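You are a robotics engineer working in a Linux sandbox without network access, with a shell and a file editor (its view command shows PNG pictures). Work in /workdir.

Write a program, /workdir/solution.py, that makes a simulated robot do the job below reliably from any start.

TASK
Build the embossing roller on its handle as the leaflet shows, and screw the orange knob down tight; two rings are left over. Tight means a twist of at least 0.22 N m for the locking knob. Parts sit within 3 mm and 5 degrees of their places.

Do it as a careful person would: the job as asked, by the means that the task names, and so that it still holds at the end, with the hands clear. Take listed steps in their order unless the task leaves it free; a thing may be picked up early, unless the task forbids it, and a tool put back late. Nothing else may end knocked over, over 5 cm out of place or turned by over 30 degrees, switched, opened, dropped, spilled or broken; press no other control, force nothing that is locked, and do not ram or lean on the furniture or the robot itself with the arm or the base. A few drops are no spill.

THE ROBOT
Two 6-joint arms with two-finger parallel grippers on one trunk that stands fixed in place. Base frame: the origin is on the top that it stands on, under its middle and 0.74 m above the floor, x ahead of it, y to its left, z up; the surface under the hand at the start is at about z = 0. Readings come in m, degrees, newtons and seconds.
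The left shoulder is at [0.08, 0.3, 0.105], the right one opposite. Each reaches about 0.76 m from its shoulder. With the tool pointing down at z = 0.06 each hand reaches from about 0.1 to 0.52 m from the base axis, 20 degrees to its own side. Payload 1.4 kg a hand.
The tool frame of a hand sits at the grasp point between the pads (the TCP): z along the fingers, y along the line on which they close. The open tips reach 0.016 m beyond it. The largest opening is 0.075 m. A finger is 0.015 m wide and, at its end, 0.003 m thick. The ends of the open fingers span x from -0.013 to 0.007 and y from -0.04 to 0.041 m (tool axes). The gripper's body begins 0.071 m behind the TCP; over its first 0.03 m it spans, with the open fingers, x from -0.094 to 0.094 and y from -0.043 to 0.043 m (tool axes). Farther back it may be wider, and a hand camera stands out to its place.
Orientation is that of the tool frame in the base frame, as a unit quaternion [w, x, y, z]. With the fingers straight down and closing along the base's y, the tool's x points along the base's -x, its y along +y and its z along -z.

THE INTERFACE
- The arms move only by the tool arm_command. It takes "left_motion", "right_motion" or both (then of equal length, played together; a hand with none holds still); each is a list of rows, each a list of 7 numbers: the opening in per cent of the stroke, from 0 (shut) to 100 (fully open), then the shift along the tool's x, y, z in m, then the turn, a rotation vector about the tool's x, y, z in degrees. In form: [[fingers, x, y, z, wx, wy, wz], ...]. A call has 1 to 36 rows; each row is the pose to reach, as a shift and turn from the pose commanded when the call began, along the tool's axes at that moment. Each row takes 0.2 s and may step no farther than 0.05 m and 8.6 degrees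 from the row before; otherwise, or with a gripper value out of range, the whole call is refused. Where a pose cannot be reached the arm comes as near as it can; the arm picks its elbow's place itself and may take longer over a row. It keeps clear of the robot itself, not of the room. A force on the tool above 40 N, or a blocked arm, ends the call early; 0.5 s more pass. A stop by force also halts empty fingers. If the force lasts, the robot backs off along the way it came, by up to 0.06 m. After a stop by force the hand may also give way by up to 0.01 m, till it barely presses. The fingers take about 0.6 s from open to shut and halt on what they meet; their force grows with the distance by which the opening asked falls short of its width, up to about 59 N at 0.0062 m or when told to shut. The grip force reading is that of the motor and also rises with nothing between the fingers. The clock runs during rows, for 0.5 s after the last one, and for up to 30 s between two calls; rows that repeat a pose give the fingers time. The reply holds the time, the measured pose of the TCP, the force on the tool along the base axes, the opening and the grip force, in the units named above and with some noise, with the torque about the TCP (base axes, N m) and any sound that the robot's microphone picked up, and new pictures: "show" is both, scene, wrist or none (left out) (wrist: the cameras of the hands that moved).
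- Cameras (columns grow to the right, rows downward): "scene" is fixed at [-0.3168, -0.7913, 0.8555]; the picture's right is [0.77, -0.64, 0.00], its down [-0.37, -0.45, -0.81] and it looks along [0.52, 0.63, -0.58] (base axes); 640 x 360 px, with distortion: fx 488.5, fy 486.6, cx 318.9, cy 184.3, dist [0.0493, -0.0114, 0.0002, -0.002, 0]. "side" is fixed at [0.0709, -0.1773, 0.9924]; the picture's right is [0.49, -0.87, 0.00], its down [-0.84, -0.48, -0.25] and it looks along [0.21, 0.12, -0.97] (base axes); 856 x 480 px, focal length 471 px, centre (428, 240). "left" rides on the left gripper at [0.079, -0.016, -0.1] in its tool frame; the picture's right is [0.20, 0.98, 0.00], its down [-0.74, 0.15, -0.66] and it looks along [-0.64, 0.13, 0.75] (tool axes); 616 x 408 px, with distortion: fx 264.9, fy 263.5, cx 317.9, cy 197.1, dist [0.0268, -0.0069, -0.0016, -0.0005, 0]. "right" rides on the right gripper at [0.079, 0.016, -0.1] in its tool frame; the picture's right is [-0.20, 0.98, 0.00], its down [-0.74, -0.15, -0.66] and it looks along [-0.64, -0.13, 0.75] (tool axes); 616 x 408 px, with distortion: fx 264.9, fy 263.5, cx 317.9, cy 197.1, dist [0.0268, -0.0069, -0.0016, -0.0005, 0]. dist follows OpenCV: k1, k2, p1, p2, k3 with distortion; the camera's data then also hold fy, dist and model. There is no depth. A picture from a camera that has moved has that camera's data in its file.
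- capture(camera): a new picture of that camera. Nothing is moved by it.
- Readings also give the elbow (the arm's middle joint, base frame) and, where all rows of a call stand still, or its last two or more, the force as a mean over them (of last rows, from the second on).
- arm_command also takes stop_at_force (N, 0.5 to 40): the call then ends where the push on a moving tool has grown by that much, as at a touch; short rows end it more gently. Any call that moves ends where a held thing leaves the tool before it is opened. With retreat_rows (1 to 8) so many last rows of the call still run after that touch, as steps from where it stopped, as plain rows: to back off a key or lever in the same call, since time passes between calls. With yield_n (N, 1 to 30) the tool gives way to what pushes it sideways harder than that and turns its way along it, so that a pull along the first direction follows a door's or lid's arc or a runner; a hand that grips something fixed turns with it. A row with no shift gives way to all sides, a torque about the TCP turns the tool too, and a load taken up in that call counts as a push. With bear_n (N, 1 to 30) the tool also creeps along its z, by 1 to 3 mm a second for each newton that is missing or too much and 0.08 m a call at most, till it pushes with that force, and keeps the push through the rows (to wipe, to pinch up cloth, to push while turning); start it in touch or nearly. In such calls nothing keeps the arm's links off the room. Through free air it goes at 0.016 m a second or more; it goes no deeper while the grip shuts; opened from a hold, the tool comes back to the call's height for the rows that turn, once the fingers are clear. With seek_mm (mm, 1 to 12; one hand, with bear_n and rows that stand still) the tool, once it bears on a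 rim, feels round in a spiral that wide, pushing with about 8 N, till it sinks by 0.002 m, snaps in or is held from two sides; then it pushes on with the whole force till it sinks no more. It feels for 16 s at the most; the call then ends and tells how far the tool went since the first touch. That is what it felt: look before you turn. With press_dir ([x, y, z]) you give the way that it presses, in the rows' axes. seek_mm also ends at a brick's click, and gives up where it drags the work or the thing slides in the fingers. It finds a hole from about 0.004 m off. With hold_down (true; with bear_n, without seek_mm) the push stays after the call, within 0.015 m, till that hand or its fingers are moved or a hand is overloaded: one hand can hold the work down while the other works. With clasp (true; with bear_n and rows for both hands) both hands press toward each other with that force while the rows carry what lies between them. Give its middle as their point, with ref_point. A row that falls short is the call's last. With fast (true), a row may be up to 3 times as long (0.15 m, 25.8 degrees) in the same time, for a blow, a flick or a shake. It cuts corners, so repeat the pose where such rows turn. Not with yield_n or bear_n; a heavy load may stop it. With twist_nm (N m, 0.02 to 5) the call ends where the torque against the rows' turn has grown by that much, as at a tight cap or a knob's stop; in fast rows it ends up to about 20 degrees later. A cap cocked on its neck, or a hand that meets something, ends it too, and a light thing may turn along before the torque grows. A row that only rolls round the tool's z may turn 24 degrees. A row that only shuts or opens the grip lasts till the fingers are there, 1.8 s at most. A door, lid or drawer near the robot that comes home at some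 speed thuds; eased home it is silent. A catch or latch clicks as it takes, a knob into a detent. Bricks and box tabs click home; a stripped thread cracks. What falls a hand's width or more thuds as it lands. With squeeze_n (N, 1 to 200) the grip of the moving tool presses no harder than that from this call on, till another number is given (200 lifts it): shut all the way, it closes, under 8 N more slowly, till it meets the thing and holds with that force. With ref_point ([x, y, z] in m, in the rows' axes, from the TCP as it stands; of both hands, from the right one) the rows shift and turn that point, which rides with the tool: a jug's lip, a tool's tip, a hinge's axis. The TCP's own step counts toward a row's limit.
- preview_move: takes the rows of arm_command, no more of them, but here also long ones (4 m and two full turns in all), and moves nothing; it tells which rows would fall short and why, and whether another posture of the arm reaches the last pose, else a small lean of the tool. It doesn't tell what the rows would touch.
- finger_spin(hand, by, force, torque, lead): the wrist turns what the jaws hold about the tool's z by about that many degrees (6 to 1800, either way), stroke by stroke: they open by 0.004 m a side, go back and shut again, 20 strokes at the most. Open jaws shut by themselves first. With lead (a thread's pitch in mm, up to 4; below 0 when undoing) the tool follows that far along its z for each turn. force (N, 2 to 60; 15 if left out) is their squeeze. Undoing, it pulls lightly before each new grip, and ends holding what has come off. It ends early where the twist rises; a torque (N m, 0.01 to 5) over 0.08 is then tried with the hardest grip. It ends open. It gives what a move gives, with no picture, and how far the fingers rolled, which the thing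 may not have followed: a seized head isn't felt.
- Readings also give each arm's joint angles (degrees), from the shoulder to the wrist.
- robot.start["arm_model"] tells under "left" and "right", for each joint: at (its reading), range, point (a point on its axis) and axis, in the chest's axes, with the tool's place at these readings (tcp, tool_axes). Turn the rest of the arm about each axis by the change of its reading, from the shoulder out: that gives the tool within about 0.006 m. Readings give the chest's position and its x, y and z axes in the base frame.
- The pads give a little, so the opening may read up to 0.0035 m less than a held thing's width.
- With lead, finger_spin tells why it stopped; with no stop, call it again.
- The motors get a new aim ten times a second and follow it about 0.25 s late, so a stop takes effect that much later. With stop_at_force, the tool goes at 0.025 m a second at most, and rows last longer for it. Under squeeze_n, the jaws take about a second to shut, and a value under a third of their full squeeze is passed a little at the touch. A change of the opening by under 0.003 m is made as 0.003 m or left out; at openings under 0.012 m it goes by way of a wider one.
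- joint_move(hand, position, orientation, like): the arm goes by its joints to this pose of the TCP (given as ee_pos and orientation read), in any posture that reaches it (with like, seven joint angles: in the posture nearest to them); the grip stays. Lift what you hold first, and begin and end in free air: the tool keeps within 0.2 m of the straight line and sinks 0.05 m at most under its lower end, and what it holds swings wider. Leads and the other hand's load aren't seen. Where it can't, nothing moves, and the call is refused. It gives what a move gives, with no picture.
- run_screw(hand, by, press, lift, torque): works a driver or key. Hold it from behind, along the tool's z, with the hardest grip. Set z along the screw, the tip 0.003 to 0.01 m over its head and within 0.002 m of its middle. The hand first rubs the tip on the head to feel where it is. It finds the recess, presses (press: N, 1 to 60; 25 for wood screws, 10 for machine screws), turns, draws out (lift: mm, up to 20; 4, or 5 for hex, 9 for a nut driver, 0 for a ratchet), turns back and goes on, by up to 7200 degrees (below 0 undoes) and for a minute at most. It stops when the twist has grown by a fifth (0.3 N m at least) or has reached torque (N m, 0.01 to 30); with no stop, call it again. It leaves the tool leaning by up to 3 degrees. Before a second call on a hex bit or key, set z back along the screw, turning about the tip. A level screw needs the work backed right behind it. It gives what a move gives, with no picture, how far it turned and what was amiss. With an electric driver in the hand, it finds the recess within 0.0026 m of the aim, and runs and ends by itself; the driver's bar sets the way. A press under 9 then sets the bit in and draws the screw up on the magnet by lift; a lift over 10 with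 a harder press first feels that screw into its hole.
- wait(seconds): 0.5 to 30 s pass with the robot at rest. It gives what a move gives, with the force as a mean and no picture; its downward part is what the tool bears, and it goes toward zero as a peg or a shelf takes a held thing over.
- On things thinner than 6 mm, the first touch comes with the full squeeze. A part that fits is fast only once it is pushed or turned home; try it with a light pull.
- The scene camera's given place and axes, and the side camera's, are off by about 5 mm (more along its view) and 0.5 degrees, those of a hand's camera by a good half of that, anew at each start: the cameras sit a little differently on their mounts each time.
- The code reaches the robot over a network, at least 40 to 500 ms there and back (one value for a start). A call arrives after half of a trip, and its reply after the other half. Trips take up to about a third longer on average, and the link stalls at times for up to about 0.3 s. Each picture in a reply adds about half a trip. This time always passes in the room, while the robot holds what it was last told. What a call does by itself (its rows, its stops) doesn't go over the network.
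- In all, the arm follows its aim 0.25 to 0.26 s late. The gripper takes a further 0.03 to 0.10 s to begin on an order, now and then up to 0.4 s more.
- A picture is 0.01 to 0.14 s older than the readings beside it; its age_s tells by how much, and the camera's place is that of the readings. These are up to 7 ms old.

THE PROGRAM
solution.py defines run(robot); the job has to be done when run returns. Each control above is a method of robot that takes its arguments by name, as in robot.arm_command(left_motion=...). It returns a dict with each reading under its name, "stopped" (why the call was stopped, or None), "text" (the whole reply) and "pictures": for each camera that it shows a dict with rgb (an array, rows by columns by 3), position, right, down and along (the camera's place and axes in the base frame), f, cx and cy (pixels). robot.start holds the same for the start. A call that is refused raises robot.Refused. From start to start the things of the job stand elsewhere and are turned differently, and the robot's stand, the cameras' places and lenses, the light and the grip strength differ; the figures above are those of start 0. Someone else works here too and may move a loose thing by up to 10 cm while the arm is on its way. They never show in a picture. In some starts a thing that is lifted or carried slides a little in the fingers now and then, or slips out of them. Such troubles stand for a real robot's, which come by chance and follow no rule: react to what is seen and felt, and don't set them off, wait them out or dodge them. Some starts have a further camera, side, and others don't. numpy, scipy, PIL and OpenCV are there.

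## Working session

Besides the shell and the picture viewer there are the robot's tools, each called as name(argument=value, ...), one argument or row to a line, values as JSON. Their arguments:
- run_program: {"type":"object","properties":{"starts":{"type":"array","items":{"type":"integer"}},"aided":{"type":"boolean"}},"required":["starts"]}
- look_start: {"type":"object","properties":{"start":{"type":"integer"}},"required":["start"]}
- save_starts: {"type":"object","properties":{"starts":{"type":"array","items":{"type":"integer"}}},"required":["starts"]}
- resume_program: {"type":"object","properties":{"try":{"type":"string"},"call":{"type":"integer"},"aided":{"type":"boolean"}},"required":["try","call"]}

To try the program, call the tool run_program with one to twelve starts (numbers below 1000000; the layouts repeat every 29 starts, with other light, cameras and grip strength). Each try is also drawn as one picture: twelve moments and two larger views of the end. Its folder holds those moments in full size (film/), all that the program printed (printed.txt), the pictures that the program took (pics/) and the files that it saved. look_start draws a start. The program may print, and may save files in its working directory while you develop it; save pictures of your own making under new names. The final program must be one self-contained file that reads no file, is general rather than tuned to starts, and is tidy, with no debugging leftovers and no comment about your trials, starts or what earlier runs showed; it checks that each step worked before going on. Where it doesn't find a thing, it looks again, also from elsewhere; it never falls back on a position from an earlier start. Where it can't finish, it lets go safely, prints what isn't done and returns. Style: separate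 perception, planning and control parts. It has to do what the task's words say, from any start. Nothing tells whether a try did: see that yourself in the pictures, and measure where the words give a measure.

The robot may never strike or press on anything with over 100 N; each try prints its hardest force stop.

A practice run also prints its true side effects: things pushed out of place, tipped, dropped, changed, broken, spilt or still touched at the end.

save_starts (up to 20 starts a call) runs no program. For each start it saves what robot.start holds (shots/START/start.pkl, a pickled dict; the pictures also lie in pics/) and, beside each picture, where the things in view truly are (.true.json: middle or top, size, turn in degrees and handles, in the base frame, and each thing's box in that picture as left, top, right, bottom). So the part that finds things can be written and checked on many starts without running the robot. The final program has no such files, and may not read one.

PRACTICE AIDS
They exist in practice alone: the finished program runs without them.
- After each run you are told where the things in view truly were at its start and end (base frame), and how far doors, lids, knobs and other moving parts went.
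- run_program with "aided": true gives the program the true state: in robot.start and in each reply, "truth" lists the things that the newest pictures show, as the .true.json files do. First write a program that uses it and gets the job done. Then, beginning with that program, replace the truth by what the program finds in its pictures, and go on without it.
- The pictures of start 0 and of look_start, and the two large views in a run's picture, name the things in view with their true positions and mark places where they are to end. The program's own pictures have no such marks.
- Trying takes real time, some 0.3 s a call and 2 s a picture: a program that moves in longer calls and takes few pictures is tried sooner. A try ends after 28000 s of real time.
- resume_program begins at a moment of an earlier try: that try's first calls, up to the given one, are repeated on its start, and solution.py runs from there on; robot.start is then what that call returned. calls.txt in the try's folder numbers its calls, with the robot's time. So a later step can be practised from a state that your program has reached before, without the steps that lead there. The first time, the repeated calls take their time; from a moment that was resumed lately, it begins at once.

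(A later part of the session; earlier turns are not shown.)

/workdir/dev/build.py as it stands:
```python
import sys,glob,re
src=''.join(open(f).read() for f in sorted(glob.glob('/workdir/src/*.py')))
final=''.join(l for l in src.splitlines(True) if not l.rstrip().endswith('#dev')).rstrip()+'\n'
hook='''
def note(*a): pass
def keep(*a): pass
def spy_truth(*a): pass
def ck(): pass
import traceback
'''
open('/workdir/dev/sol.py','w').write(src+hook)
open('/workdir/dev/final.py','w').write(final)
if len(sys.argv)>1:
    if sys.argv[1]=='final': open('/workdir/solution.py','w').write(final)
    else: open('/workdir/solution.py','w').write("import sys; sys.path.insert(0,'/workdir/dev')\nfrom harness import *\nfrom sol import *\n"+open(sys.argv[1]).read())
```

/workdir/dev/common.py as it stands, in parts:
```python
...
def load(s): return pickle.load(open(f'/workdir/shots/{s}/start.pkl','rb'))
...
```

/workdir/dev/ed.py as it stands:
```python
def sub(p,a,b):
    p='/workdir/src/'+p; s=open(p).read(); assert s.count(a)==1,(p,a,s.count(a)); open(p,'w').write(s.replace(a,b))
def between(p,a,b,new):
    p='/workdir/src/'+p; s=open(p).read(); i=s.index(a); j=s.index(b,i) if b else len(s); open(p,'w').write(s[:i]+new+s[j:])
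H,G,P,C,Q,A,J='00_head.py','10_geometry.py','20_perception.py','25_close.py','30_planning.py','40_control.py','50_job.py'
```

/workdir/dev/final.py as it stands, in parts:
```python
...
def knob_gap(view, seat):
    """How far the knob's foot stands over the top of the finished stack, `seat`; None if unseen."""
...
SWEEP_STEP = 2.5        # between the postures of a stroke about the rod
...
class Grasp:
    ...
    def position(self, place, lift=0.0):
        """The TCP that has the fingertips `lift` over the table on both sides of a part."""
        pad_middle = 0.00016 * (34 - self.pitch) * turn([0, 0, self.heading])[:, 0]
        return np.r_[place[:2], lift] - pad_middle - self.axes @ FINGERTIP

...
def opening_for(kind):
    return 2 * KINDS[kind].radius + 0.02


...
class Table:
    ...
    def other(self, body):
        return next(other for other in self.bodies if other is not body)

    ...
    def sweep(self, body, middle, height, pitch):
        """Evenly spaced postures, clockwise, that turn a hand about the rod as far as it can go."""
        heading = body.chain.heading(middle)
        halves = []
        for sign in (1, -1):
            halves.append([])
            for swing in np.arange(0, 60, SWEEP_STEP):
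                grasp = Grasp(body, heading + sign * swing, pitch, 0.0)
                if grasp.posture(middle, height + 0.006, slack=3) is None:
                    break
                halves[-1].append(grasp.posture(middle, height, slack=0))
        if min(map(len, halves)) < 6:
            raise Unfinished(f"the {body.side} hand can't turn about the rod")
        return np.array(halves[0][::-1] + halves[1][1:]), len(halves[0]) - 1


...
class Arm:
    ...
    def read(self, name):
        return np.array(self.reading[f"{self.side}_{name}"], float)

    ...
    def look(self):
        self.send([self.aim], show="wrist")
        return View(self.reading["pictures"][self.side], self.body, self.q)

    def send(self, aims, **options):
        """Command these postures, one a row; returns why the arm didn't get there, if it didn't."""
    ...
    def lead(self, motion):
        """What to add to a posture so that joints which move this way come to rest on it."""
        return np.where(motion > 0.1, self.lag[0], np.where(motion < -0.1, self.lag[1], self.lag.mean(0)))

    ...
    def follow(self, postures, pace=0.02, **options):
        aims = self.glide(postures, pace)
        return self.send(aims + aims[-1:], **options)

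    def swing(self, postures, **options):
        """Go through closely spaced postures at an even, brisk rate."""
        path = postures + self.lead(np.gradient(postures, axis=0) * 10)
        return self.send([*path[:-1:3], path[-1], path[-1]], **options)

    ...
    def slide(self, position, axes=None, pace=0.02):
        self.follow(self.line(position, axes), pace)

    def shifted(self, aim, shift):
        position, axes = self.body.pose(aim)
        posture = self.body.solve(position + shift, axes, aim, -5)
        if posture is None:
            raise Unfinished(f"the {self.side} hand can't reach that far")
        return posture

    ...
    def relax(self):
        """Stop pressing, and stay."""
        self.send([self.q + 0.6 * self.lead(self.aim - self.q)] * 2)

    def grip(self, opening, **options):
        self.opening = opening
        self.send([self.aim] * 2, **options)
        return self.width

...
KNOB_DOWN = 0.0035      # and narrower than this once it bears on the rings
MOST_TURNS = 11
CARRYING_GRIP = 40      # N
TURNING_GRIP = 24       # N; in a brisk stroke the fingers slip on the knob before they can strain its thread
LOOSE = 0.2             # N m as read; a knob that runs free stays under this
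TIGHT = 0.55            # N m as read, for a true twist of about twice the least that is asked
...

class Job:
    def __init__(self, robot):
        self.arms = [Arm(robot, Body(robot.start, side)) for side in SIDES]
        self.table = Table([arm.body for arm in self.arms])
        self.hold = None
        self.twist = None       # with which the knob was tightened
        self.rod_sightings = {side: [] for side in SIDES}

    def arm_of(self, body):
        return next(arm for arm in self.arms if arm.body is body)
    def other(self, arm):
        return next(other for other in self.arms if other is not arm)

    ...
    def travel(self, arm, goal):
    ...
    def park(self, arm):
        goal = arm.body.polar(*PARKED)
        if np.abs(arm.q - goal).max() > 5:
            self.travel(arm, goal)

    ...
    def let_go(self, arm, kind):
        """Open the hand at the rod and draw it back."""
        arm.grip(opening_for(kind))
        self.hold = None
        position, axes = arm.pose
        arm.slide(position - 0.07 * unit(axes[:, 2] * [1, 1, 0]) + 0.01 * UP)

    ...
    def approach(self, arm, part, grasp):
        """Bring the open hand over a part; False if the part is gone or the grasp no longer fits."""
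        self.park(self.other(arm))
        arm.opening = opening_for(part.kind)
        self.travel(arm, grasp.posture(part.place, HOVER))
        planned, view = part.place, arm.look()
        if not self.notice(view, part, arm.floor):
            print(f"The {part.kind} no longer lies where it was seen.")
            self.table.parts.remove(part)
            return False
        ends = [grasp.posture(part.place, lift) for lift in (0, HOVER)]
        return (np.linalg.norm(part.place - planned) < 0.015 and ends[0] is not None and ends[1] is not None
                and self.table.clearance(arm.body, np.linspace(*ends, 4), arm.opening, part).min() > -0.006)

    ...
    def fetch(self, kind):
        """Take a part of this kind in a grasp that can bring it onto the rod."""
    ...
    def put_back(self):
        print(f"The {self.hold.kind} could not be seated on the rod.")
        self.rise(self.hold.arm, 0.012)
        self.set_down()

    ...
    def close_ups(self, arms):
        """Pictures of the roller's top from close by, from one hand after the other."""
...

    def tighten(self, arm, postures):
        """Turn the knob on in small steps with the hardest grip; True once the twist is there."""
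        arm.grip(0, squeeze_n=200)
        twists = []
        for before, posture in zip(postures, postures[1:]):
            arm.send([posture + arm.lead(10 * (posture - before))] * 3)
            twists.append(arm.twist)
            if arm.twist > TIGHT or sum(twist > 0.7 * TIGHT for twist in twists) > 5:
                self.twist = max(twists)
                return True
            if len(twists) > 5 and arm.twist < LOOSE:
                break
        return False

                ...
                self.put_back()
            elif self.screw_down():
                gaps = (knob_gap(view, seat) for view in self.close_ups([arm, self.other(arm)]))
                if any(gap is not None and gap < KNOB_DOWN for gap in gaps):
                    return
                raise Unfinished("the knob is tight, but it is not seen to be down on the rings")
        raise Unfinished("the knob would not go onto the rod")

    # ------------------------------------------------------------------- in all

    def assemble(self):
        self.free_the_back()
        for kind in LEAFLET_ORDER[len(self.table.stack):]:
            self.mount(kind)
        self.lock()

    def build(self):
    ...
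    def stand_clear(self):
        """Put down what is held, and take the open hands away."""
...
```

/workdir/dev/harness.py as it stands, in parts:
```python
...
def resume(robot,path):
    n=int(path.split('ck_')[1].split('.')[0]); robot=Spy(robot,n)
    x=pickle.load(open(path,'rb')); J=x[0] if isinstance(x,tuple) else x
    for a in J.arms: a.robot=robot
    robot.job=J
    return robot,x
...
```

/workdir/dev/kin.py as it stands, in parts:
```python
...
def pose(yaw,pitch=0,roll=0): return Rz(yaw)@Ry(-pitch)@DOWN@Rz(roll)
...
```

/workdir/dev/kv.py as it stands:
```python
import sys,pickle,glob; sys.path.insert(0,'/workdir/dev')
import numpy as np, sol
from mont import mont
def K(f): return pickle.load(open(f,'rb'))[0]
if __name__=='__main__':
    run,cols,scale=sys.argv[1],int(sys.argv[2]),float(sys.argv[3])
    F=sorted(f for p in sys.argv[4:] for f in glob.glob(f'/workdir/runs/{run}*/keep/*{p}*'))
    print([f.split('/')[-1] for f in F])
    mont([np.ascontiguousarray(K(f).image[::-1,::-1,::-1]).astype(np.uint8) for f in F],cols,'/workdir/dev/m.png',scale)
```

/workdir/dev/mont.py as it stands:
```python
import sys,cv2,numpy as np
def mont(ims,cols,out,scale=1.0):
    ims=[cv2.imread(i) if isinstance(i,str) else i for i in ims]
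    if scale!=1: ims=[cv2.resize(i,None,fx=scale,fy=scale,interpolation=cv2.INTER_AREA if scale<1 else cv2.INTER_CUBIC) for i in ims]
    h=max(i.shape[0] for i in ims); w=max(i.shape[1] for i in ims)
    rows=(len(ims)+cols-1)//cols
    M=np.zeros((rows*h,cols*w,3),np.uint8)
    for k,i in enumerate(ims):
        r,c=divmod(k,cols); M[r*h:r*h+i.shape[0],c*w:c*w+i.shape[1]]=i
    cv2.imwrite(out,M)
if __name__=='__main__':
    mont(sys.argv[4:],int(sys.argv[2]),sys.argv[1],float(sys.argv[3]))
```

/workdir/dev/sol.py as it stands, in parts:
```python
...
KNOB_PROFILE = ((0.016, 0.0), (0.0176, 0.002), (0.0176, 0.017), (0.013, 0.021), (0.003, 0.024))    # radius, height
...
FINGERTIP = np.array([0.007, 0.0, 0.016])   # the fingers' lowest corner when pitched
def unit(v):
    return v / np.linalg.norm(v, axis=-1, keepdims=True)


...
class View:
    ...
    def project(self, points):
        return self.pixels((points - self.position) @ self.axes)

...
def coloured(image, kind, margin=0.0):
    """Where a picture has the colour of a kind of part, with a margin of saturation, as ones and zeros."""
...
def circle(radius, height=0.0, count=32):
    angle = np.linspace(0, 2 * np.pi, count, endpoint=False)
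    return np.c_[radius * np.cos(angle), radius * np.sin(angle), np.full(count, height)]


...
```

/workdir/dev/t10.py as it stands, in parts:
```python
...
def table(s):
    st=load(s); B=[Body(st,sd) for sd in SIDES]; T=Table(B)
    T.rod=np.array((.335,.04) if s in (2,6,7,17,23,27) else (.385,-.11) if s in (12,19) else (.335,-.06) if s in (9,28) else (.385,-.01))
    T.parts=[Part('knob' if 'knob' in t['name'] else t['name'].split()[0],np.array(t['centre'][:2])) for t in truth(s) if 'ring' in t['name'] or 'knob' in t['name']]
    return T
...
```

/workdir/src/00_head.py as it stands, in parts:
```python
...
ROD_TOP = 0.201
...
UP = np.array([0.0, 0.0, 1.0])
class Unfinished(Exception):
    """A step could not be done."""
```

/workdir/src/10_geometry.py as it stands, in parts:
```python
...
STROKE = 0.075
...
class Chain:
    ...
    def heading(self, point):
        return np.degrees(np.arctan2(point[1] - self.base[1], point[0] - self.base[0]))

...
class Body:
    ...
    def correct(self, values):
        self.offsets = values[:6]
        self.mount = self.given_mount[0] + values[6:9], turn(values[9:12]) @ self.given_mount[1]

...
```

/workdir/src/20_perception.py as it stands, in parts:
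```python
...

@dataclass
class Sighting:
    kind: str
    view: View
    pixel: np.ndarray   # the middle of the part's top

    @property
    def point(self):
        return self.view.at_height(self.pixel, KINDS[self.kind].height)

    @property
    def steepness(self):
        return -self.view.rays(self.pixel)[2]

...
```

```bash
cd /workdir; for d in runs/022* runs/023* runs/025* runs/027*; do echo "== $d $(grep -E 'sweep' $d/dev.txt | cut -d']' -f2) strokes $(grep -c stroke $d/dev.txt) $(grep 'knob gap' $d/dev.txt | head -1| cut -d']' -f2- | cut -c1-60) | $(grep 'stroke True' $d/dev.txt | tail -1 | cut -d']' -f2- )"; done 2>/dev/null | cut -c1-220; cat dev/z16.py
```

```text
== runs/022_start100  sweep 33 16 strokes 27  knob gap 0.01081 ([([0.384, -0.009, 0.208], 0, -61.0)], [([ |  stroke True 0.28 0.0349
== runs/022_start50  sweep 33 16 strokes 27  knob gap 0.01058 ([([0.382, -0.01, 0.208], 1, -97.0)], [([0 |  stroke True 0.64 0.0349
== runs/022_start61  sweep 35 17 strokes 26  knob gap 0.01063 ([([0.383, -0.009, 0.208], 1, 146.0)], [([ |  stroke True -0.03 0.0348
== runs/022_start67  sweep 47 23 strokes 19  knob gap 0.00966 ([([0.334, -0.062, 0.208], 1, 153.0)], [([ |  stroke True 0.44 0.0346
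== runs/022_start78  sweep 47 23 strokes 18  knob gap 0.01001 ([([0.385, -0.012, 0.208], 1, -139.0)], [( |  stroke True 0.29 0.0346
== runs/022_start85  sweep 47 23 strokes 30  knob gap 0.01021 ([([0.333, 0.042, 0.208], 1, -11.0)], [([0 |  stroke True 1.06 0.035
== runs/022_start86  sweep 35 17 strokes 26  knob gap 0.01011 ([([0.333, -0.059, 0.208], 1, 148.0)], [([ |  stroke True 0.61 0.0346
== runs/022_start87  sweep 33 16 strokes 27  knob gap 0.01055 ([([0.383, -0.009, 0.208], 1, -84.0)], [([ |  stroke True 0.49 0.035
== runs/022_start91  sweep 37 18 strokes 24  knob gap 0.01057 ([([0.384, -0.009, 0.208], 1, 94.0)], [([0 |  stroke True 0.39 0.035
== runs/022_start93  sweep 41 20 strokes 22  knob gap 0.009111 ([([0.333, 0.039, 0.208], 1, -157.0)], [( |  stroke True 0.92 0.035
== runs/022_start94  sweep 47 23 strokes 19  knob gap 0.009887 ([([0.334, 0.043, 0.208], 1, -36.0)], [([ |  stroke True -0.07 0.0345
== runs/022_start97  sweep 37 18 strokes 24  knob gap 0.009441 ([([0.384, -0.011, 0.208], 0, 161.0)], [( |  stroke True 0.41 0.0349
== runs/023_start101  sweep 33 16 strokes 27  knob gap 0.009755 ([([0.386, -0.008, 0.208], 1, -59.0)], [( |  stroke True 0.21 0.0351
== runs/023_start103  sweep 39 19 strokes 23  knob gap 0.01053 ([([0.382, -0.01, 0.208], 1, 176.0)], [([0 |  stroke True 0.36 0.035
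== runs/023_start104  sweep 35 17 strokes 26  knob gap 0.009428 ([([0.334, 0.038, 0.208], 1, -127.0)], [( |  stroke True 0.23 0.0351
== runs/023_start106  sweep 45 22 strokes 20  knob gap 0.009968 ([([0.384, -0.11, 0.208], 0, 115.0)], [([ |  stroke True 0.27 0.0352
== runs/023_start109  sweep 35 17 strokes 27  knob gap 0.01052 ([([0.385, -0.01, 0.208], 0, -140.0)], [([ |  stroke True -0.03 0.0085
== runs/023_start110  sweep 43 21 strokes 21  knob gap 0.009837 ([([0.335, 0.042, 0.208], 1, 80.0)], [([0 |  stroke True -0.04 0.0007
== runs/023_start112  sweep 37 18 strokes 24  knob gap 0.009395 ([([0.382, -0.01, 0.208], 1, 40.0)], [([0 |  stroke True 0.28 0.0351
== runs/023_start113  sweep 38 19 strokes 24  knob gap 0.01016 ([([0.382, -0.011, 0.208], 1, 53.0)], [([0 |  stroke True -0.05 0.0076
== runs/023_start115  sweep 33 16 strokes 27  knob gap 0.009396 ([([0.333, -0.06, 0.208], 1, 149.0)], [([ |  stroke True 0.23 0.0353
== runs/023_start89  sweep 37 18 strokes 24  knob gap 0.009665 ([([0.333, 0.04, 0.208], 1, -87.0)], [([0 |  stroke True 0.23 0.0353
== runs/023_start96  sweep 47 23 strokes 19  knob gap 0.00912 ([([0.334, -0.062, 0.208], 1, 154.0)], [([ |  stroke True 0.23 0.035
== runs/023_start99  sweep 43 21 strokes 21  knob gap 0.009627 ([([0.384, -0.111, 0.208], 0, 104.0)], [( |  stroke True 0.28 0.0352
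== runs/025_start220  sweep 35 17 strokes 26  knob gap 0.008963 ([([0.334, 0.038, 0.208], 1, -135.0)], [( |  stroke True 0.34 0.0347
== runs/025_start231  sweep 35 17 strokes 26  knob gap 0.00958 ([([0.334, -0.059, 0.208], 0, 149.0)], [([ |  stroke True 0.26 0.0348
== runs/027_start308  sweep 37 18 strokes 24  knob gap 0.00962 ([([0.384, -0.012, 0.208], 1, 147.0)], [([ |  stroke True 0.34 0.035 [-2.2 -3.1  0. ] [-2.3  1.8  5.3]
== runs/027_start310  sweep 47 23 strokes 19  knob gap 0.00988 ([([0.385, -0.01, 0.207], 0, -139.0)], [([ |  stroke True -0.04 0 [ 1.4  0.6 -0.1] [12.6  0.6 11.4]
from kv import *
from sol import *
import cv2
sol.note=lambda *a:None
ims=[]
for f in sorted(f for p in sys.argv[1:] for f in glob.glob(f'/workdir/runs/{p}*/keep/*snug*')):
    v,T=pickle.load(open(f,'rb')); p,A=v.body.pose(v.q); tip=p+A@FINGERTIP
    g,_=pickle.load(open(sorted(glob.glob(f.rsplit('/',1)[0]+'/*own_knob*'))[-1],'rb'))
    own,side,top,w,rt,st=g
    seat=np.r_[rt[:2],st]
    m=knob_middle(v,np.r_[tip[:2],tip[2]+.014])
    ray=v.rays(m); h=unit(A[:,2]*[1,1,0]); t=((tip-v.position)@h)/(ray@h); X=v.position+t*ray
    print(f[14:],'tip z',tip[2].round(4),'knob top over tip (if centred)',((X-tip)*1e3).round(1),'held top',((A@top-A@FINGERTIP)*1e3).round(1))
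    ims.append(v.image[::-1,::-1,::-1][40:330,130:480].astype(np.uint8).copy()); ims.append(own.image[::-1,::-1,::-1][40:330,130:480].astype(np.uint8).copy())
mont(ims,4,'m.png',1.2)
```

```bash
cd /workdir; cp -r src dev/src_bak_027; cat > solution.py <<'EOF'
import cv2
def run(robot):
    print(robot.start['text'])
    for cam in ('right','left','scene'):
        r=robot.capture(camera=cam)
    r=robot.wait(seconds=0.5)
    print(r['text'])
EOF
```

```text
(no output)
```

resume_program(
  try="026_start310",
  call=559,
)

```text
start 310: the program ran to its end; ended at 1229 s after 4 calls; force stops 0; side effects: roller knob is still touched; picture: runs/028_start310/film.png
truly, at the start (base frame, m): zigzag ring middle [0.342, -0.114, 0.005], turned -52.0 degrees; spacer ring middle [0.383, 0.121, 0.005], turned 114.0 degrees; stitch ring middle [0.281, -0.227, 0.005], turned 109.0 degrees; pearl ring middle [0.407, 0.291, 0.006], turned 67.0 degrees; fluted ring middle [0.326, 0.051, 0.01], turned -86.0 degrees; pearl ring middle [0.258, -0.093, 0.006], turned -54.0 degrees; stitch ring middle [0.458, 0.102, 0.005], turned 151.0 degrees; spacer ring middle [0.44, -0.064, 0.005], turned -1.0 degrees; zigzag ring middle [0.307, 0.224, 0.005], turned 48.0 degrees; locking knob middle [0.301, -0.019, 0.012], turned -170.0 degrees; l-letter tile middle [0.404, 0.396, 0.011], turned -97.0 degrees; rope ring middle [0.445, -0.224, 0.006], turned 63.0 degrees; rope ring middle [0.449, 0.197, 0.006], turned 100.0 degrees; y-letter tile middle [0.338, 0.396, 0.011], turned 179.0 degrees; y-letter tile middle [0.464, 0.393, 0.011], turned 98.0 degrees; i-letter tile middle [0.4, 0.448, 0.011], turned 178.0 degrees
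truly, at the end (base frame, m): zigzag ring middle [0.385, -0.01, 0.092], turned -46.0 degrees; spacer ring middle [0.385, -0.01, 0.172], turned 99.0 degrees; stitch ring middle [0.385, -0.01, 0.163], turned 161.0 degrees; pearl ring middle [0.385, -0.01, 0.121], turned 22.0 degrees; fluted ring middle [0.385, -0.01, 0.137], turned -88.0 degrees; pearl ring middle [0.385, -0.01, 0.153], turned -63.0 degrees; stitch ring middle [0.385, -0.01, 0.11], turned 132.0 degrees; spacer ring middle [0.385, -0.01, 0.101], turned 57.0 degrees; zigzag ring middle [0.386, -0.01, 0.182], turned 20.0 degrees; locking knob middle [0.385, -0.01, 0.198], turned -173.0 degrees; roller handle middle [0.385, -0.01, 0.103], turned -92.0 degrees; h-letter tile middle [0.272, 0.392, 0.011], turned -89.0 degrees; v-letter tile middle [0.277, 0.45, 0.011], turned 93.0 degrees; y-letter tile middle [0.338, 0.396, 0.011], turned 179.0 degrees; b-letter tile middle [0.338, 0.45, 0.011], turned -97.0 degrees; l-letter tile middle [0.404, 0.396, 0.011], turned -97.0 degrees
time: 1226.6
left_ee_pos: [0.2667, 0.4073, 0.2057]
left_orientation: [0.157, -0.232, 0.959, 0.049]
left_ft_force: [-0.5, 0.7, 0.4]
left_mean force: [0.03, 0.14, -0.2]
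left_moment: [-0.04, 0.03, -0.01]
left_gripper_width: 0.0749
left_grasp_force: 0.0
left_joint angles: [-26.5, -13.2, 0.0, 97.2, 77.2, 91.4, 0.4]
left_elbow: [0.0241, 0.2818, 0.3621]
right_ee_pos: [0.3783, 0.0096, 0.2288]
right_orientation: [-0.262, 0.68, -0.651, -0.211]
right_ft_force: [2.7, 1.7, 4.4]
right_mean force: [2.29, 1.32, 4.57]
right_moment: [0.0, -0.05, 0.27]
right_gripper_width: 0.0304
right_grasp_force: 53.8
right_joint angles: [37.9, 22.4, 0.0, 57.9, 70.5, 62.3, -47.1]
right_elbow: [0.1549, -0.2261, 0.349]
right joints allow a turn about the tool's z of: [170.0, -70.0]
chest position: [0.0, -0.0001, 0.105]
chest axes: [[1.0, 0.0, 0.0], [0.0, 1.0, 0.0], [0.0, 0.0, 1.0]]
time: 1228.6
left_ee_pos: [0.2667, 0.4073, 0.2057]
left_orientation: [0.157, -0.232, 0.959, 0.049]
left_ft_force: [0.8, 0.2, -0.5]
left_mean force: [0.12, -0.33, 0.16]
left_moment: [0.02, 0.01, 0.0]
left_gripper_width: 0.0749
left_grasp_force: 0.1
left_joint angles: [-26.5, -13.2, 0.0, 97.2, 77.2, 91.4, 0.4]
left_elbow: [0.0241, 0.2818, 0.3621]
right_ee_pos: [0.3785, 0.0096, 0.2288]
right_orientation: [-0.263, 0.679, -0.652, -0.212]
right_ft_force: [3.2, 2.0, 5.0]
right_mean force: [2.43, 1.62, 4.25]
right_moment: [0.01, -0.06, 0.22]
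right_gripper_width: 0.0304
right_grasp_force: 54.1
right_joint angles: [37.9, 22.4, 0.0, 57.9, 70.4, 62.3, -47.0]
right_elbow: [0.1549, -0.2261, 0.349]
chest position: [0.0, -0.0001, 0.105]
chest axes: [[1.0, 0.0, 0.0], [0.0, 1.0, 0.0], [0.0, 0.0, 1.0]]
```

```bash
cd /workdir; ls runs/028_start310 runs/028_start310/pics; python3 - <<'EOF'
import cv2,glob,numpy as np
fs=sorted(glob.glob('/workdir/runs/028_start310/pics/*.png'))
r=[cv2.imread(f) for f in fs if 'right' in f][-1]; s=[cv2.imread(f) for f in fs if 'scene' in f][-1]
r=cv2.resize(r[::-1,::-1][40:330,130:480],None,fx=2,fy=2)
s=cv2.resize(s[60:205,230:405],(700,580))
cv2.imwrite('/workdir/dev/m.png',np.hstack([r,s]))
EOF
```

```text
runs/028_start310:
calls.txt
film
film.png
pics
printed.txt
solution.py

runs/028_start310/pics:
618_right.json
618_right.png
619_left.json
619_left.png
620_scene.json
620_scene.png
```

View /workdir/dev/m.png

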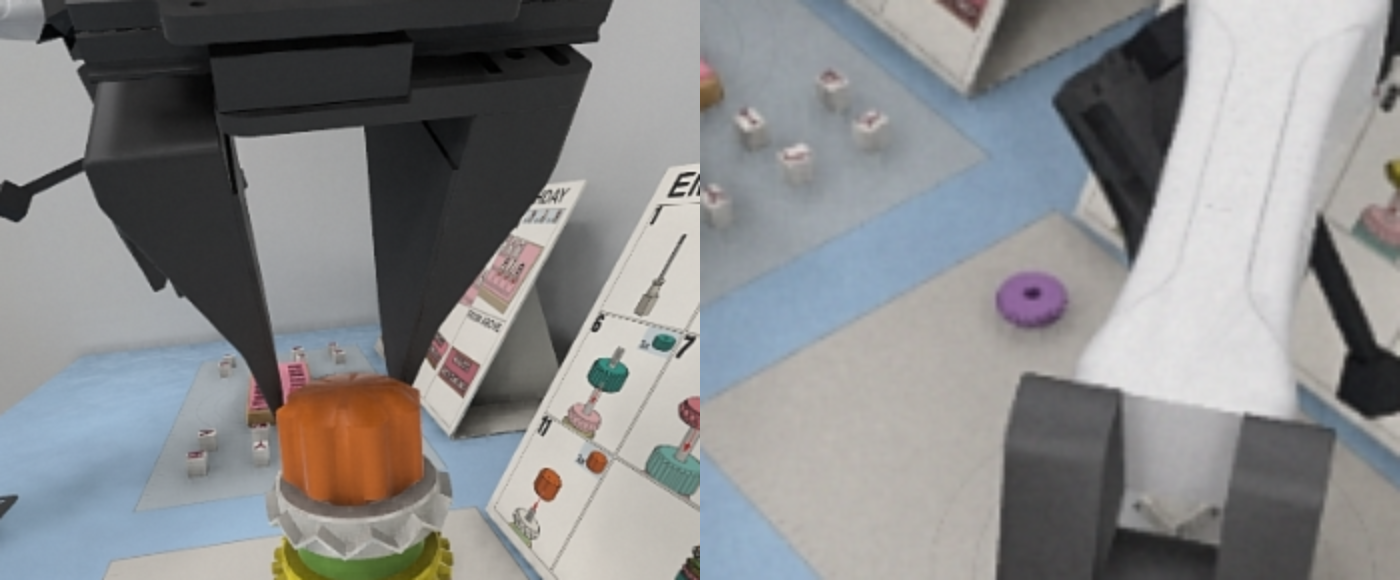

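```bash
cd /workdir/dev; cat > e_11.py <<'EOF'
from ed import *
sub(J,'''MOST_TURNS = 11
''','''MOST_STROKES = 60
''')
sub(J,'''class Job:
    def __init__(self, robot):''','''@dataclass
class Knob:
    """The knob on the rod, by the readings of the arm that has seated it."""
    arm: Arm
    pitch: float
    width: float
    place: np.ndarray
    level: float        # the fingertips close at this height
    lowest: float       # and follow the knob down to this one, a little over the top ring


class Job:
    def __init__(self, robot):''')
sub(J,'''        self.twist = None       # with which''','''        self.knob = None
        self.twist = None       # with which''')
sub(J,'''            self.table.parts.remove(part)
            return False
        ends =''','''            self.table.parts.remove(part)
            self.table.failures.append((grasp, planned))
            return False
        ends =''')
between(J,'    def tighten(self','    # ------------------------------------------------------------------- in all','''    def start_thread(self):
        """Give the seated knob half a stroke while pressing it lightly onto the thread."""
        hold, arm, foot = self.hold, self.hold.arm, self.hold.foot()
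        self.park(self.other(arm))
        turning, middle = self.table.sweep(arm.body, foot[:2], foot[2] - PRESS - 0.001, hold.pitch)
        note("sweep", len(turning), middle)  #dev
        arm.follow(turning[middle:])
        self.hold, self.knob = None, Knob(arm, hold.pitch, hold.width, foot[:2], foot[2] - 0.001, foot[2] - 0.005)

    def return_to_knob(self):
        """Bring the open fingers back down on both sides of the knob on the rod."""
        knob, arm = self.knob, self.knob.arm
        grasp = Grasp(arm.body, arm.body.chain.heading(knob.place), knob.pitch, 0.0)
        self.park(self.other(arm))
        arm.opening = STROKE
        self.travel(arm, grasp.posture(knob.place, ROD_TOP + 0.028))
        arm.slide(grasp.position(knob.place, knob.level), grasp.axes)

    def regrip(self, turning, start, squeeze):
        """Open, swing to a posture of the sweep and shut; returns how much wider than the knob the grip is."""
        arm = self.knob.arm
        raised = np.array([arm.shifted(posture, PRESS * UP) for posture in turning])
        arm.grip(opening_for("knob"))
        at = np.linalg.norm(raised - arm.q, axis=1).argmin()
        arm.swing(raised[[*range(at, start + 3), *range(max(at, start + 3), start - 1, -1)]])
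        self.strokes = getattr(self, "strokes", 0) + 1  #dev
        if squeeze > 100 or self.strokes in (1, 16): keep("regrip%d" % start, arm.look())  #dev
        return arm.grip(0, squeeze_n=squeeze) - self.knob.width

    def tighten(self, postures):
        """Turn the firmly held knob on in small steps; True once the twist is there."""
        arm, twists = self.knob.arm, []
        for before, posture in zip(postures, postures[1:]):
            arm.send([posture + arm.lead(10 * (posture - before))] * 3)
            twists.append(arm.twist)
            note("tighten", arm.twist, arm.width, arm.read("ft_force"), (arm.pose[0] - arm.body.pose(posture)[0]).round(4) * 1e3)  #dev
            if arm.width < self.knob.width - 0.003 or (len(twists) > 5 and arm.twist < LOOSE):
                break
            if arm.twist > TIGHT or sum(twist > 0.7 * TIGHT for twist in twists) > 5:
                self.twist = max(twists)
                return True
        return False

    def screw_down(self):
        """Turn the knob in strokes about the rod, and tighten it in the sweep's middle, where the hand is surest."""
        knob, arm = self.knob, self.knob.arm
        snug, misses = False, 0
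        for _ in range(MOST_STROKES):
            turning, middle = self.table.sweep(arm.body, knob.place, knob.level - PRESS, knob.pitch)
            start = middle - 4 if snug else min(4 * misses, middle - 4)
            excess = self.regrip(turning, start, FULL_GRIP if snug else TURNING_GRIP)
            if excess > 0.0015:
                note("ON RING", excess)  #dev
                knob.level = knob.lowest = knob.level + 0.002
            elif excess < -0.003:
                note("MISSED KNOB", excess)  #dev
                misses += 1
                if misses > 5:
                    break
            elif not snug:
                snug = bool(arm.swing(turning[start:], twist_nm=LOOSE)) or arm.twist > LOOSE
                knob.level = max(knob.level - 0.0004, knob.lowest)
            elif self.tighten(turning[start:]):
                break
            else:
                snug = arm.twist > LOOSE or arm.width < knob.width - 0.003
            note("stroke", snug, arm.twist, arm.width, arm.read("ft_force"), (arm.pose[0] - arm.body.pose(turning[-1])[0]).round(4) * 1e3)  #dev
        arm.relax()
        self.let_go(arm, "knob")

    def lock(self):
        """Bring the knob onto the rod, screw it tight, and see that it bears on the rings."""
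        seat = np.r_[self.table.rod, self.table.stack_top]
        for _ in range(6):
            if self.knob:
                self.return_to_knob()
            else:
                self.fetch("knob")
                if not self.seat():
                    self.put_back()
                    continue
                self.start_thread()
            self.screw_down()
            gaps = []
            for view in self.close_ups([self.knob.arm, self.other(self.knob.arm)]):
                gaps.append(knob_gap(view, seat))
                note("final gap", gaps[-1] or 0.0)  #dev
                if self.twist and gaps[-1] is not None and gaps[-1] < KNOB_DOWN:
                    return
            if self.twist:
                raise Unfinished("the knob is tight, but it is not seen to be down on the rings")
            if all(gap is None for gap in gaps):
                print("The knob has come off the rod.")
                self.knob = None
        raise Unfinished("the knob could not be screwed tight")

''')
sub(J,'''CARRYING_GRIP = 40      # N
''','''PRESS = 0.003           # a turning hand is commanded this much lower than it has gripped
FULL_GRIP = 200         # N; lifts the limit
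CARRYING_GRIP = 40      # N
''')
sub(Q,'np.arange(0, 60, SWEEP_STEP)','np.arange(0, 46, SWEEP_STEP)')
EOF
python3 e_11.py; cat > r1.py <<'EOF'
import glob
def run(robot):
    robot,job=resume(robot,'/workdir/runs/027_start310/ck_460.pkl')
    job.knob=None
    try:
        job.lock(); robot.note('LOCKED',job.twist)
        job.twist=None; job.lock(); robot.note('LOCKED AGAIN',job.twist)
    except Exception: robot.note('CRASH',traceback.format_exc())
    job.stand_clear()
EOF
python3 build.py r1.py; cat kv.py; grep -n "def knob_middle" -A32 ../src/20_perception.py
```

```text
import sys,pickle,glob; sys.path.insert(0,'/workdir/dev')
import numpy as np, sol
from mont import mont
def K(f): return pickle.load(open(f,'rb'))[0]
if __name__=='__main__':
    run,cols,scale=sys.argv[1],int(sys.argv[2]),float(sys.argv[3])
    F=sorted(f for p in sys.argv[4:] for f in glob.glob(f'/workdir/runs/{run}*/keep/*{p}*'))
    print([f.split('/')[-1] for f in F])
    mont([np.ascontiguousarray(K(f).image[::-1,::-1,::-1]).astype(np.uint8) for f in F],cols,'/workdir/dev/m.png',scale)
127:def knob_middle(view, point):
128-    """The pixel in the middle of the knob's top, from its outline round a point; None if unseen."""
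129-    surface = np.concatenate([circle(radius, height - KINDS["knob"].height) for radius, height in KNOB_PROFILE])
130-    orange = coloured(view.image, "knob") > 0
131-    hidden = (view.image.max(-1) < 70) & ~orange
132-    for margin in (25, 15, 9, 5, 5):
133-        outline = view.project(point + surface).astype(np.float32)
134-        shape = np.zeros(orange.shape, np.uint8)
135-        cv2.fillConvexPoly(shape, np.int32(16 * cv2.convexHull(outline)), 255, cv2.LINE_8, 4)
136-        seen = np.argwhere(orange & (cv2.dilate(shape, np.ones((margin, margin))) > 0))
137-        expected = np.argwhere((shape > 0) & ~hidden)
138-        if min(len(seen), len(expected)) < 50:
139-            return None
140-        point = view.at_height(view.project(point) + (seen.mean(0) - expected.mean(0))[::-1], point[2])
141-    return view.project(point)
142-
143-
144-def find_parts(view):
145-    """Rings (a dark bore in an even face) and the knob (an orange disc) on the table."""
146-    grid = TABLE_GRID
147-    pixels = view.project(grid)
148-    usable = view.shows(pixels) & (unit(grid - view.position)[..., 2] < -0.3)
149-    top = view.sample(pixels)
150-    level = np.log(top + 12)
151-    face_band = band_kernel(0.008, 0.0125)
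152-    usable = cv2.filter2D(usable.astype(np.float32), -1, face_band) > 0.999
153-    face = cv2.filter2D(level, -1, face_band)
154-    spread = np.sqrt(np.maximum((cv2.filter2D(level * level, -1, face_band) - face * face).mean(-1), 0))
155-    depth = (face - cv2.filter2D(level, -1, band_kernel(0, 0.003))).max(-1)
156-    score = depth / (spread + 0.04) * (usable & (face.max(-1) > np.log(80)))
157-    found = [Sighting(kind_of(np.exp(face[cell]) - 12), view, bore_middle(view, grid[cell]))
158-             for cell in peaks(score, 8.0)]
159-
```

resume_program(
  try="027_start310",
  call=460,
)

```text
start 310: the program ran to its end; ended at 1362 s after 169 calls; force stops 0; side effects: none; picture: runs/029_start310/film.png
truly, at the start (base frame, m): zigzag ring middle [0.342, -0.114, 0.005], turned -52.0 degrees; spacer ring middle [0.383, 0.121, 0.005], turned 114.0 degrees; stitch ring middle [0.281, -0.227, 0.005], turned 109.0 degrees; pearl ring middle [0.407, 0.291, 0.006], turned 67.0 degrees; fluted ring middle [0.326, 0.051, 0.01], turned -86.0 degrees; pearl ring middle [0.258, -0.093, 0.006], turned -54.0 degrees; stitch ring middle [0.458, 0.102, 0.005], turned 151.0 degrees; spacer ring middle [0.44, -0.064, 0.005], turned -1.0 degrees; zigzag ring middle [0.307, 0.224, 0.005], turned 48.0 degrees; locking knob middle [0.301, -0.019, 0.012], turned -170.0 degrees; l-letter tile middle [0.404, 0.396, 0.011], turned -97.0 degrees; rope ring middle [0.445, -0.224, 0.006], turned 63.0 degrees; rope ring middle [0.449, 0.197, 0.006], turned 100.0 degrees; y-letter tile middle [0.338, 0.396, 0.011], turned 179.0 degrees; y-letter tile middle [0.464, 0.393, 0.011], turned 98.0 degrees; i-letter tile middle [0.4, 0.448, 0.011], turned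 178.0 degrees
truly, at the end (base frame, m): zigzag ring middle [0.386, -0.01, 0.092], turned -45.0 degrees; spacer ring middle [0.385, -0.01, 0.172], turned 98.0 degrees; stitch ring middle [0.385, -0.01, 0.11], turned 160.0 degrees; pearl ring middle [0.385, -0.009, 0.121], turned 24.0 degrees; fluted ring middle [0.385, -0.009, 0.137], turned -92.0 degrees; pearl ring middle [0.385, -0.009, 0.153], turned -63.0 degrees; stitch ring middle [0.385, -0.01, 0.163], turned 135.0 degrees; spacer ring middle [0.385, -0.01, 0.101], turned 57.0 degrees; zigzag ring middle [0.385, -0.01, 0.182], turned 21.0 degrees; locking knob middle [0.385, -0.01, 0.198], turned -153.0 degrees; h-letter tile middle [0.272, 0.392, 0.011], turned -89.0 degrees; v-letter tile middle [0.277, 0.45, 0.011], turned 93.0 degrees; y-letter tile middle [0.338, 0.396, 0.011], turned 179.0 degrees; b-letter tile middle [0.338, 0.45, 0.011], turned -97.0 degrees; l-letter tile middle [0.404, 0.396, 0.011], turned -97.0 degrees; i-letter tile middle [0.4, 0.448, 0.011], turned 178.0 degrees
```

```bash
cd /workdir; grep -E "stroke|tighten|sweep|gap|[A-Z]{4}|reply" runs/029_start310/dev.txt | cut -c1-150; cd dev; cat > z17.py <<'EOF'
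from kv import *
from sol import *
import cv2
from scipy.optimize import minimize
sol.note=lambda *a:None
ims=[]
surface = np.concatenate([circle(radius, height) for radius, height in KNOB_PROFILE])
for f in sorted(f for p in sys.argv[1:] for f in glob.glob(f'/workdir/runs/{p}*/keep/*regrip*')+glob.glob(f'/workdir/runs/{p}*/keep/*snug*')):
    v,T=pickle.load(open(f,'rb')); p,A=v.body.pose(v.q); tip=p+A@FINGERTIP
    h=unit(A[:,2]*[1,1,0]); s=np.cross(UP,h)
    org=coloured(v.image,'knob')>0; hid=(v.image.max(-1)<70)&~org
    def cost(x):
        o=v.project(tip+x[0]*h+x[1]*s+x[2]*UP+surface).astype(np.float32)
        sh=np.zeros((org.shape[0]*4,org.shape[1]*4),np.uint8); cv2.fillConvexPoly(sh,np.int32(4*(cv2.convexHull(o)+.375)*16),255,cv2.LINE_8,4)
        sh=cv2.resize(sh,org.shape[::-1],interpolation=cv2.INTER_AREA)/255.
        return (np.abs(sh-org)*~hid).sum()
    r=min((minimize(cost,[a,0,-.005],method='Nelder-Mead',options=dict(initial_simplex=np.array([a,0,-.005])+np.r_[np.zeros((1,3)),np.eye(3)*.003],xatol=1e-4,fatol=1)) for a in (-.005,.005)),key=lambda r:r.fun)
    print(f[14:].replace('keep/',''),'knob ahead,left,foot over tip',(r.x*1e3).round(1))
    ims.append(v.image[::-1,::-1,::-1][40:330,130:480].astype(np.uint8).copy())
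mont(ims[:8],4,'m.png',1.1)
EOF
python3 z17.py 029 027
```

```text
[495 t951] knob gap 0.01028 ([], [])
[496 t956] sweep 37 18
[502 t975] stroke False 0.06 0.035 [-2.  -3.5 -0.1] [ 0.3 -1.5  4.1]
[506 t989] stroke False 0.07 0.035 [-0.8 -2.9  0. ] [-0.6 -1.2  3.2]
[510 t1004] stroke False 0.07 0.035 [-2.5 -2.8  0.2] [-0.1 -0.9  3.6]
[514 t1018] stroke False 0.08 0.035 [-2.1 -3.5  0.1] [-0.  -0.8  3.1]
[518 t1033] stroke False 0.08 0.035 [-1.7 -3.1 -0.4] [-0.6 -0.3  3.8]
[522 t1047] stroke False 0.06 0.035 [-2.  -3.6 -0.2] [-0.2 -0.8  3.6]
[526 t1061] stroke False 0.07 0.035 [-2.4 -3.2  0.1] [-1. -1.  3.]
[530 t1074] stroke False 0.07 0.035 [-1.9 -3.2  0.4] [-0.8 -1.3  3.8]
[534 t1089] stroke False 0.09 0.035 [-1.8 -3.6  0.5] [ 0.  -0.9  4.4]
[538 t1102] stroke False 0.08 0.035 [-2.3 -3.5 -0.8] [-1.8 -1.5  3.4]
[542 t1117] stroke False 0.05 0.035 [-3.2 -3.5 -0.4] [-1.1 -0.7  3.4]
[546 t1132] stroke False 0.06 0.035 [-1.9 -3.6  0.1] [-1.5 -0.6  3.9]
[550 t1146] stroke False 0.08 0.035 [-1.7 -3.  -1. ] [-0.9 -0.8  4.4]
[554 t1160] stroke False 0.06 0.035 [-2.8 -3.1 -0.4] [-1.1 -0.8  3.9]
[558 t1174] stroke False 0.06 0.035 [-1.9 -2.9  0.6] [-1.  -0.9  3.5]
[563 t1190] stroke False 0.03 0.035 [-2.4 -3.6 -0.3] [-1.6 -1.4  3.3]
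[567 t1204] stroke False 0.08 0.035 [-1.8 -2.4 -0.5] [-0.8 -1.   3.4]
[571 t1217] stroke False 0.06 0.035 [-1.9 -3.4  0.6] [-1.  -1.5  3.5]
[575 t1232] stroke False 0.05 0.035 [-2.6 -3.8 -0.2] [-1.2 -1.4  3.9]
[579 t1246] stroke False 0.08 0.035 [-1.  -3.2 -0.5] [-1.3 -1.3  3.1]
[583 t1260] stroke False 0.08 0.0353 [-1.6 -3.3 -0.3] [-1.6 -1.1  3.7]
[587 t1274] stroke False 0.08 0.035 [-2.2 -4.   0.1] [-1.1 -1.1  3.5]
[591 t1288] stroke False 0.05 0.0353 [-2.5 -3.1 -0.1] [-1.5 -1.2  3. ]
[595 t1303]    reply: arm_command stopped in row 21 (right hand): the torque grew by the amount asked; the commanded pose is now the measured one ['st
[595 t1303] stroke True -0.03 0.035 [1.  0.8 0.4] [2.6 0.3 3.9]
[599 t1310] ON RING 0.009
[599 t1310] stroke True -0.01 0.0437 [-2.5 -1.  -0.5] [ 2.6 -0.7 -3.2]
[604 t1317] tighten 0.46 0.0347 [3.8 0.4 4.1] [-0.4  2.7 -0.6]
[605 t1318] tighten 0.55 0.0347 [3.4 0.8 2.6] [-0.3  2.9 -0.6]
[606 t1320] tighten 0.63 0.0347 [2.8 1.2 3.8] [-0.7  2.8 -0.4]
[610 t1326] final gap 0.0004386
[610 t1326] LOCKED 0.63
[616 t1338]    reply: arm_command stopped in row 4 (right hand): the torque grew by the amount asked; the commanded pose is now the measured one ['sto
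[616 t1338] stroke True -0.05 0.035 [-2.5 -1.4 -4.4] [ 1.4 -1.3  2.7]
[621 t1346] tighten 0.22 0.0347 [3.3 2.3 4.8] [-0.5  1.8  2.2]
[622 t1348] tighten 0.63 0.0347 [2.1 1.8 3.7] [-0.6  2.3  2.1]
[626 t1354] final gap 0.0006133
[626 t1354] LOCKED AGAIN 0.63
027_start308/0633_snug.pkl knob ahead,left,foot over tip [  3.9  -0.2 -10.3]
027_start310/0576_snug.pkl knob ahead,left,foot over tip [ 0.2  1.8 -6.5]
029_start310/0500_regrip0.pkl knob ahead,left,foot over tip [-1.1  0.4 -0.4]
029_start310/0561_regrip0.pkl knob ahead,left,foot over tip [-0.2  0.1 -2. ]
029_start310/0598_regrip14.pkl knob ahead,left,foot over tip [-3.5 -0.9  2.4]
029_start310/0602_regrip14.pkl knob ahead,left,foot over tip [-2.  -1.1 -1.9]
029_start310/0619_regrip14.pkl knob ahead,left,foot over tip [-1.3 -1.1 -4.7]
```

View /workdir/dev/m.png

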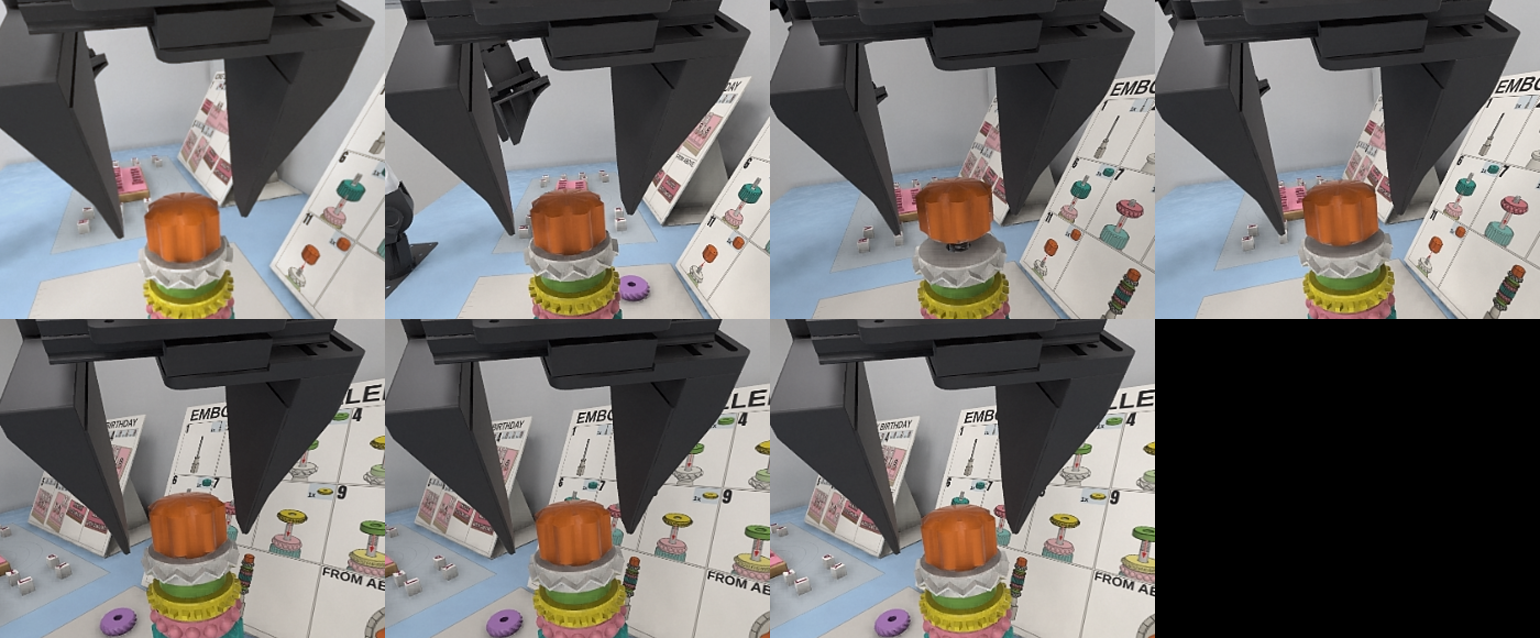

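```bash
cd /workdir/dev; cat > e_12.py <<'EOF'
from ed import *
sub(J,'''        self.strokes = getattr(self, "strokes", 0) + 1  #dev
''','''        target = arm.body.pose(raised[start])[0]
        note("regrip err", (arm.pose[0] - target) * 1e3)  #dev
        if np.abs(target - arm.pose[0]).max() > 0.003:
            arm.grip(STROKE)
            arm.correct(np.zeros(3))
            arm.correct(target - arm.pose[0])
            note("settled err", (arm.pose[0] - target) * 1e3)  #dev
        self.strokes = getattr(self, "strokes", 0) + 1  #dev
''')
EOF
python3 e_12.py; python3 build.py r1.py
```

```text
(no output)
```

resume_program(
  try="027_start310",
  call=460,
)

```text
start 310: the program ran to its end; ended at 1368 s after 169 calls; force stops 0; side effects: none; picture: runs/030_start310/film.png
truly, at the start (base frame, m): zigzag ring middle [0.342, -0.114, 0.005], turned -52.0 degrees; spacer ring middle [0.383, 0.121, 0.005], turned 114.0 degrees; stitch ring middle [0.281, -0.227, 0.005], turned 109.0 degrees; pearl ring middle [0.407, 0.291, 0.006], turned 67.0 degrees; fluted ring middle [0.326, 0.051, 0.01], turned -86.0 degrees; pearl ring middle [0.258, -0.093, 0.006], turned -54.0 degrees; stitch ring middle [0.458, 0.102, 0.005], turned 151.0 degrees; spacer ring middle [0.44, -0.064, 0.005], turned -1.0 degrees; zigzag ring middle [0.307, 0.224, 0.005], turned 48.0 degrees; locking knob middle [0.301, -0.019, 0.012], turned -170.0 degrees; l-letter tile middle [0.404, 0.396, 0.011], turned -97.0 degrees; rope ring middle [0.445, -0.224, 0.006], turned 63.0 degrees; rope ring middle [0.449, 0.197, 0.006], turned 100.0 degrees; y-letter tile middle [0.338, 0.396, 0.011], turned 179.0 degrees; y-letter tile middle [0.464, 0.393,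 0.011], turned 98.0 degrees; i-letter tile middle [0.4, 0.448, 0.011], turned 178.0 degrees
truly, at the end (base frame, m): zigzag ring middle [0.386, -0.01, 0.092], turned -47.0 degrees; spacer ring middle [0.386, -0.01, 0.172], turned 99.0 degrees; stitch ring middle [0.386, -0.01, 0.11], turned 161.0 degrees; pearl ring middle [0.385, -0.01, 0.121], turned 24.0 degrees; fluted ring middle [0.386, -0.01, 0.137], turned -91.0 degrees; pearl ring middle [0.386, -0.01, 0.153], turned -62.0 degrees; stitch ring middle [0.385, -0.01, 0.163], turned 136.0 degrees; spacer ring middle [0.386, -0.01, 0.101], turned 57.0 degrees; zigzag ring middle [0.385, -0.01, 0.182], turned 22.0 degrees; locking knob middle [0.385, -0.01, 0.198], turned -154.0 degrees; h-letter tile middle [0.272, 0.392, 0.011], turned -89.0 degrees; v-letter tile middle [0.277, 0.45, 0.011], turned 93.0 degrees; y-letter tile middle [0.338, 0.396, 0.011], turned 179.0 degrees; b-letter tile middle [0.338, 0.45, 0.011], turned -97.0 degrees; l-letter tile middle [0.404, 0.396, 0.011], turned -97.0 degrees; i-letter tile middle [0.4, 0.448, 0.011], turned 178.0 degrees
```

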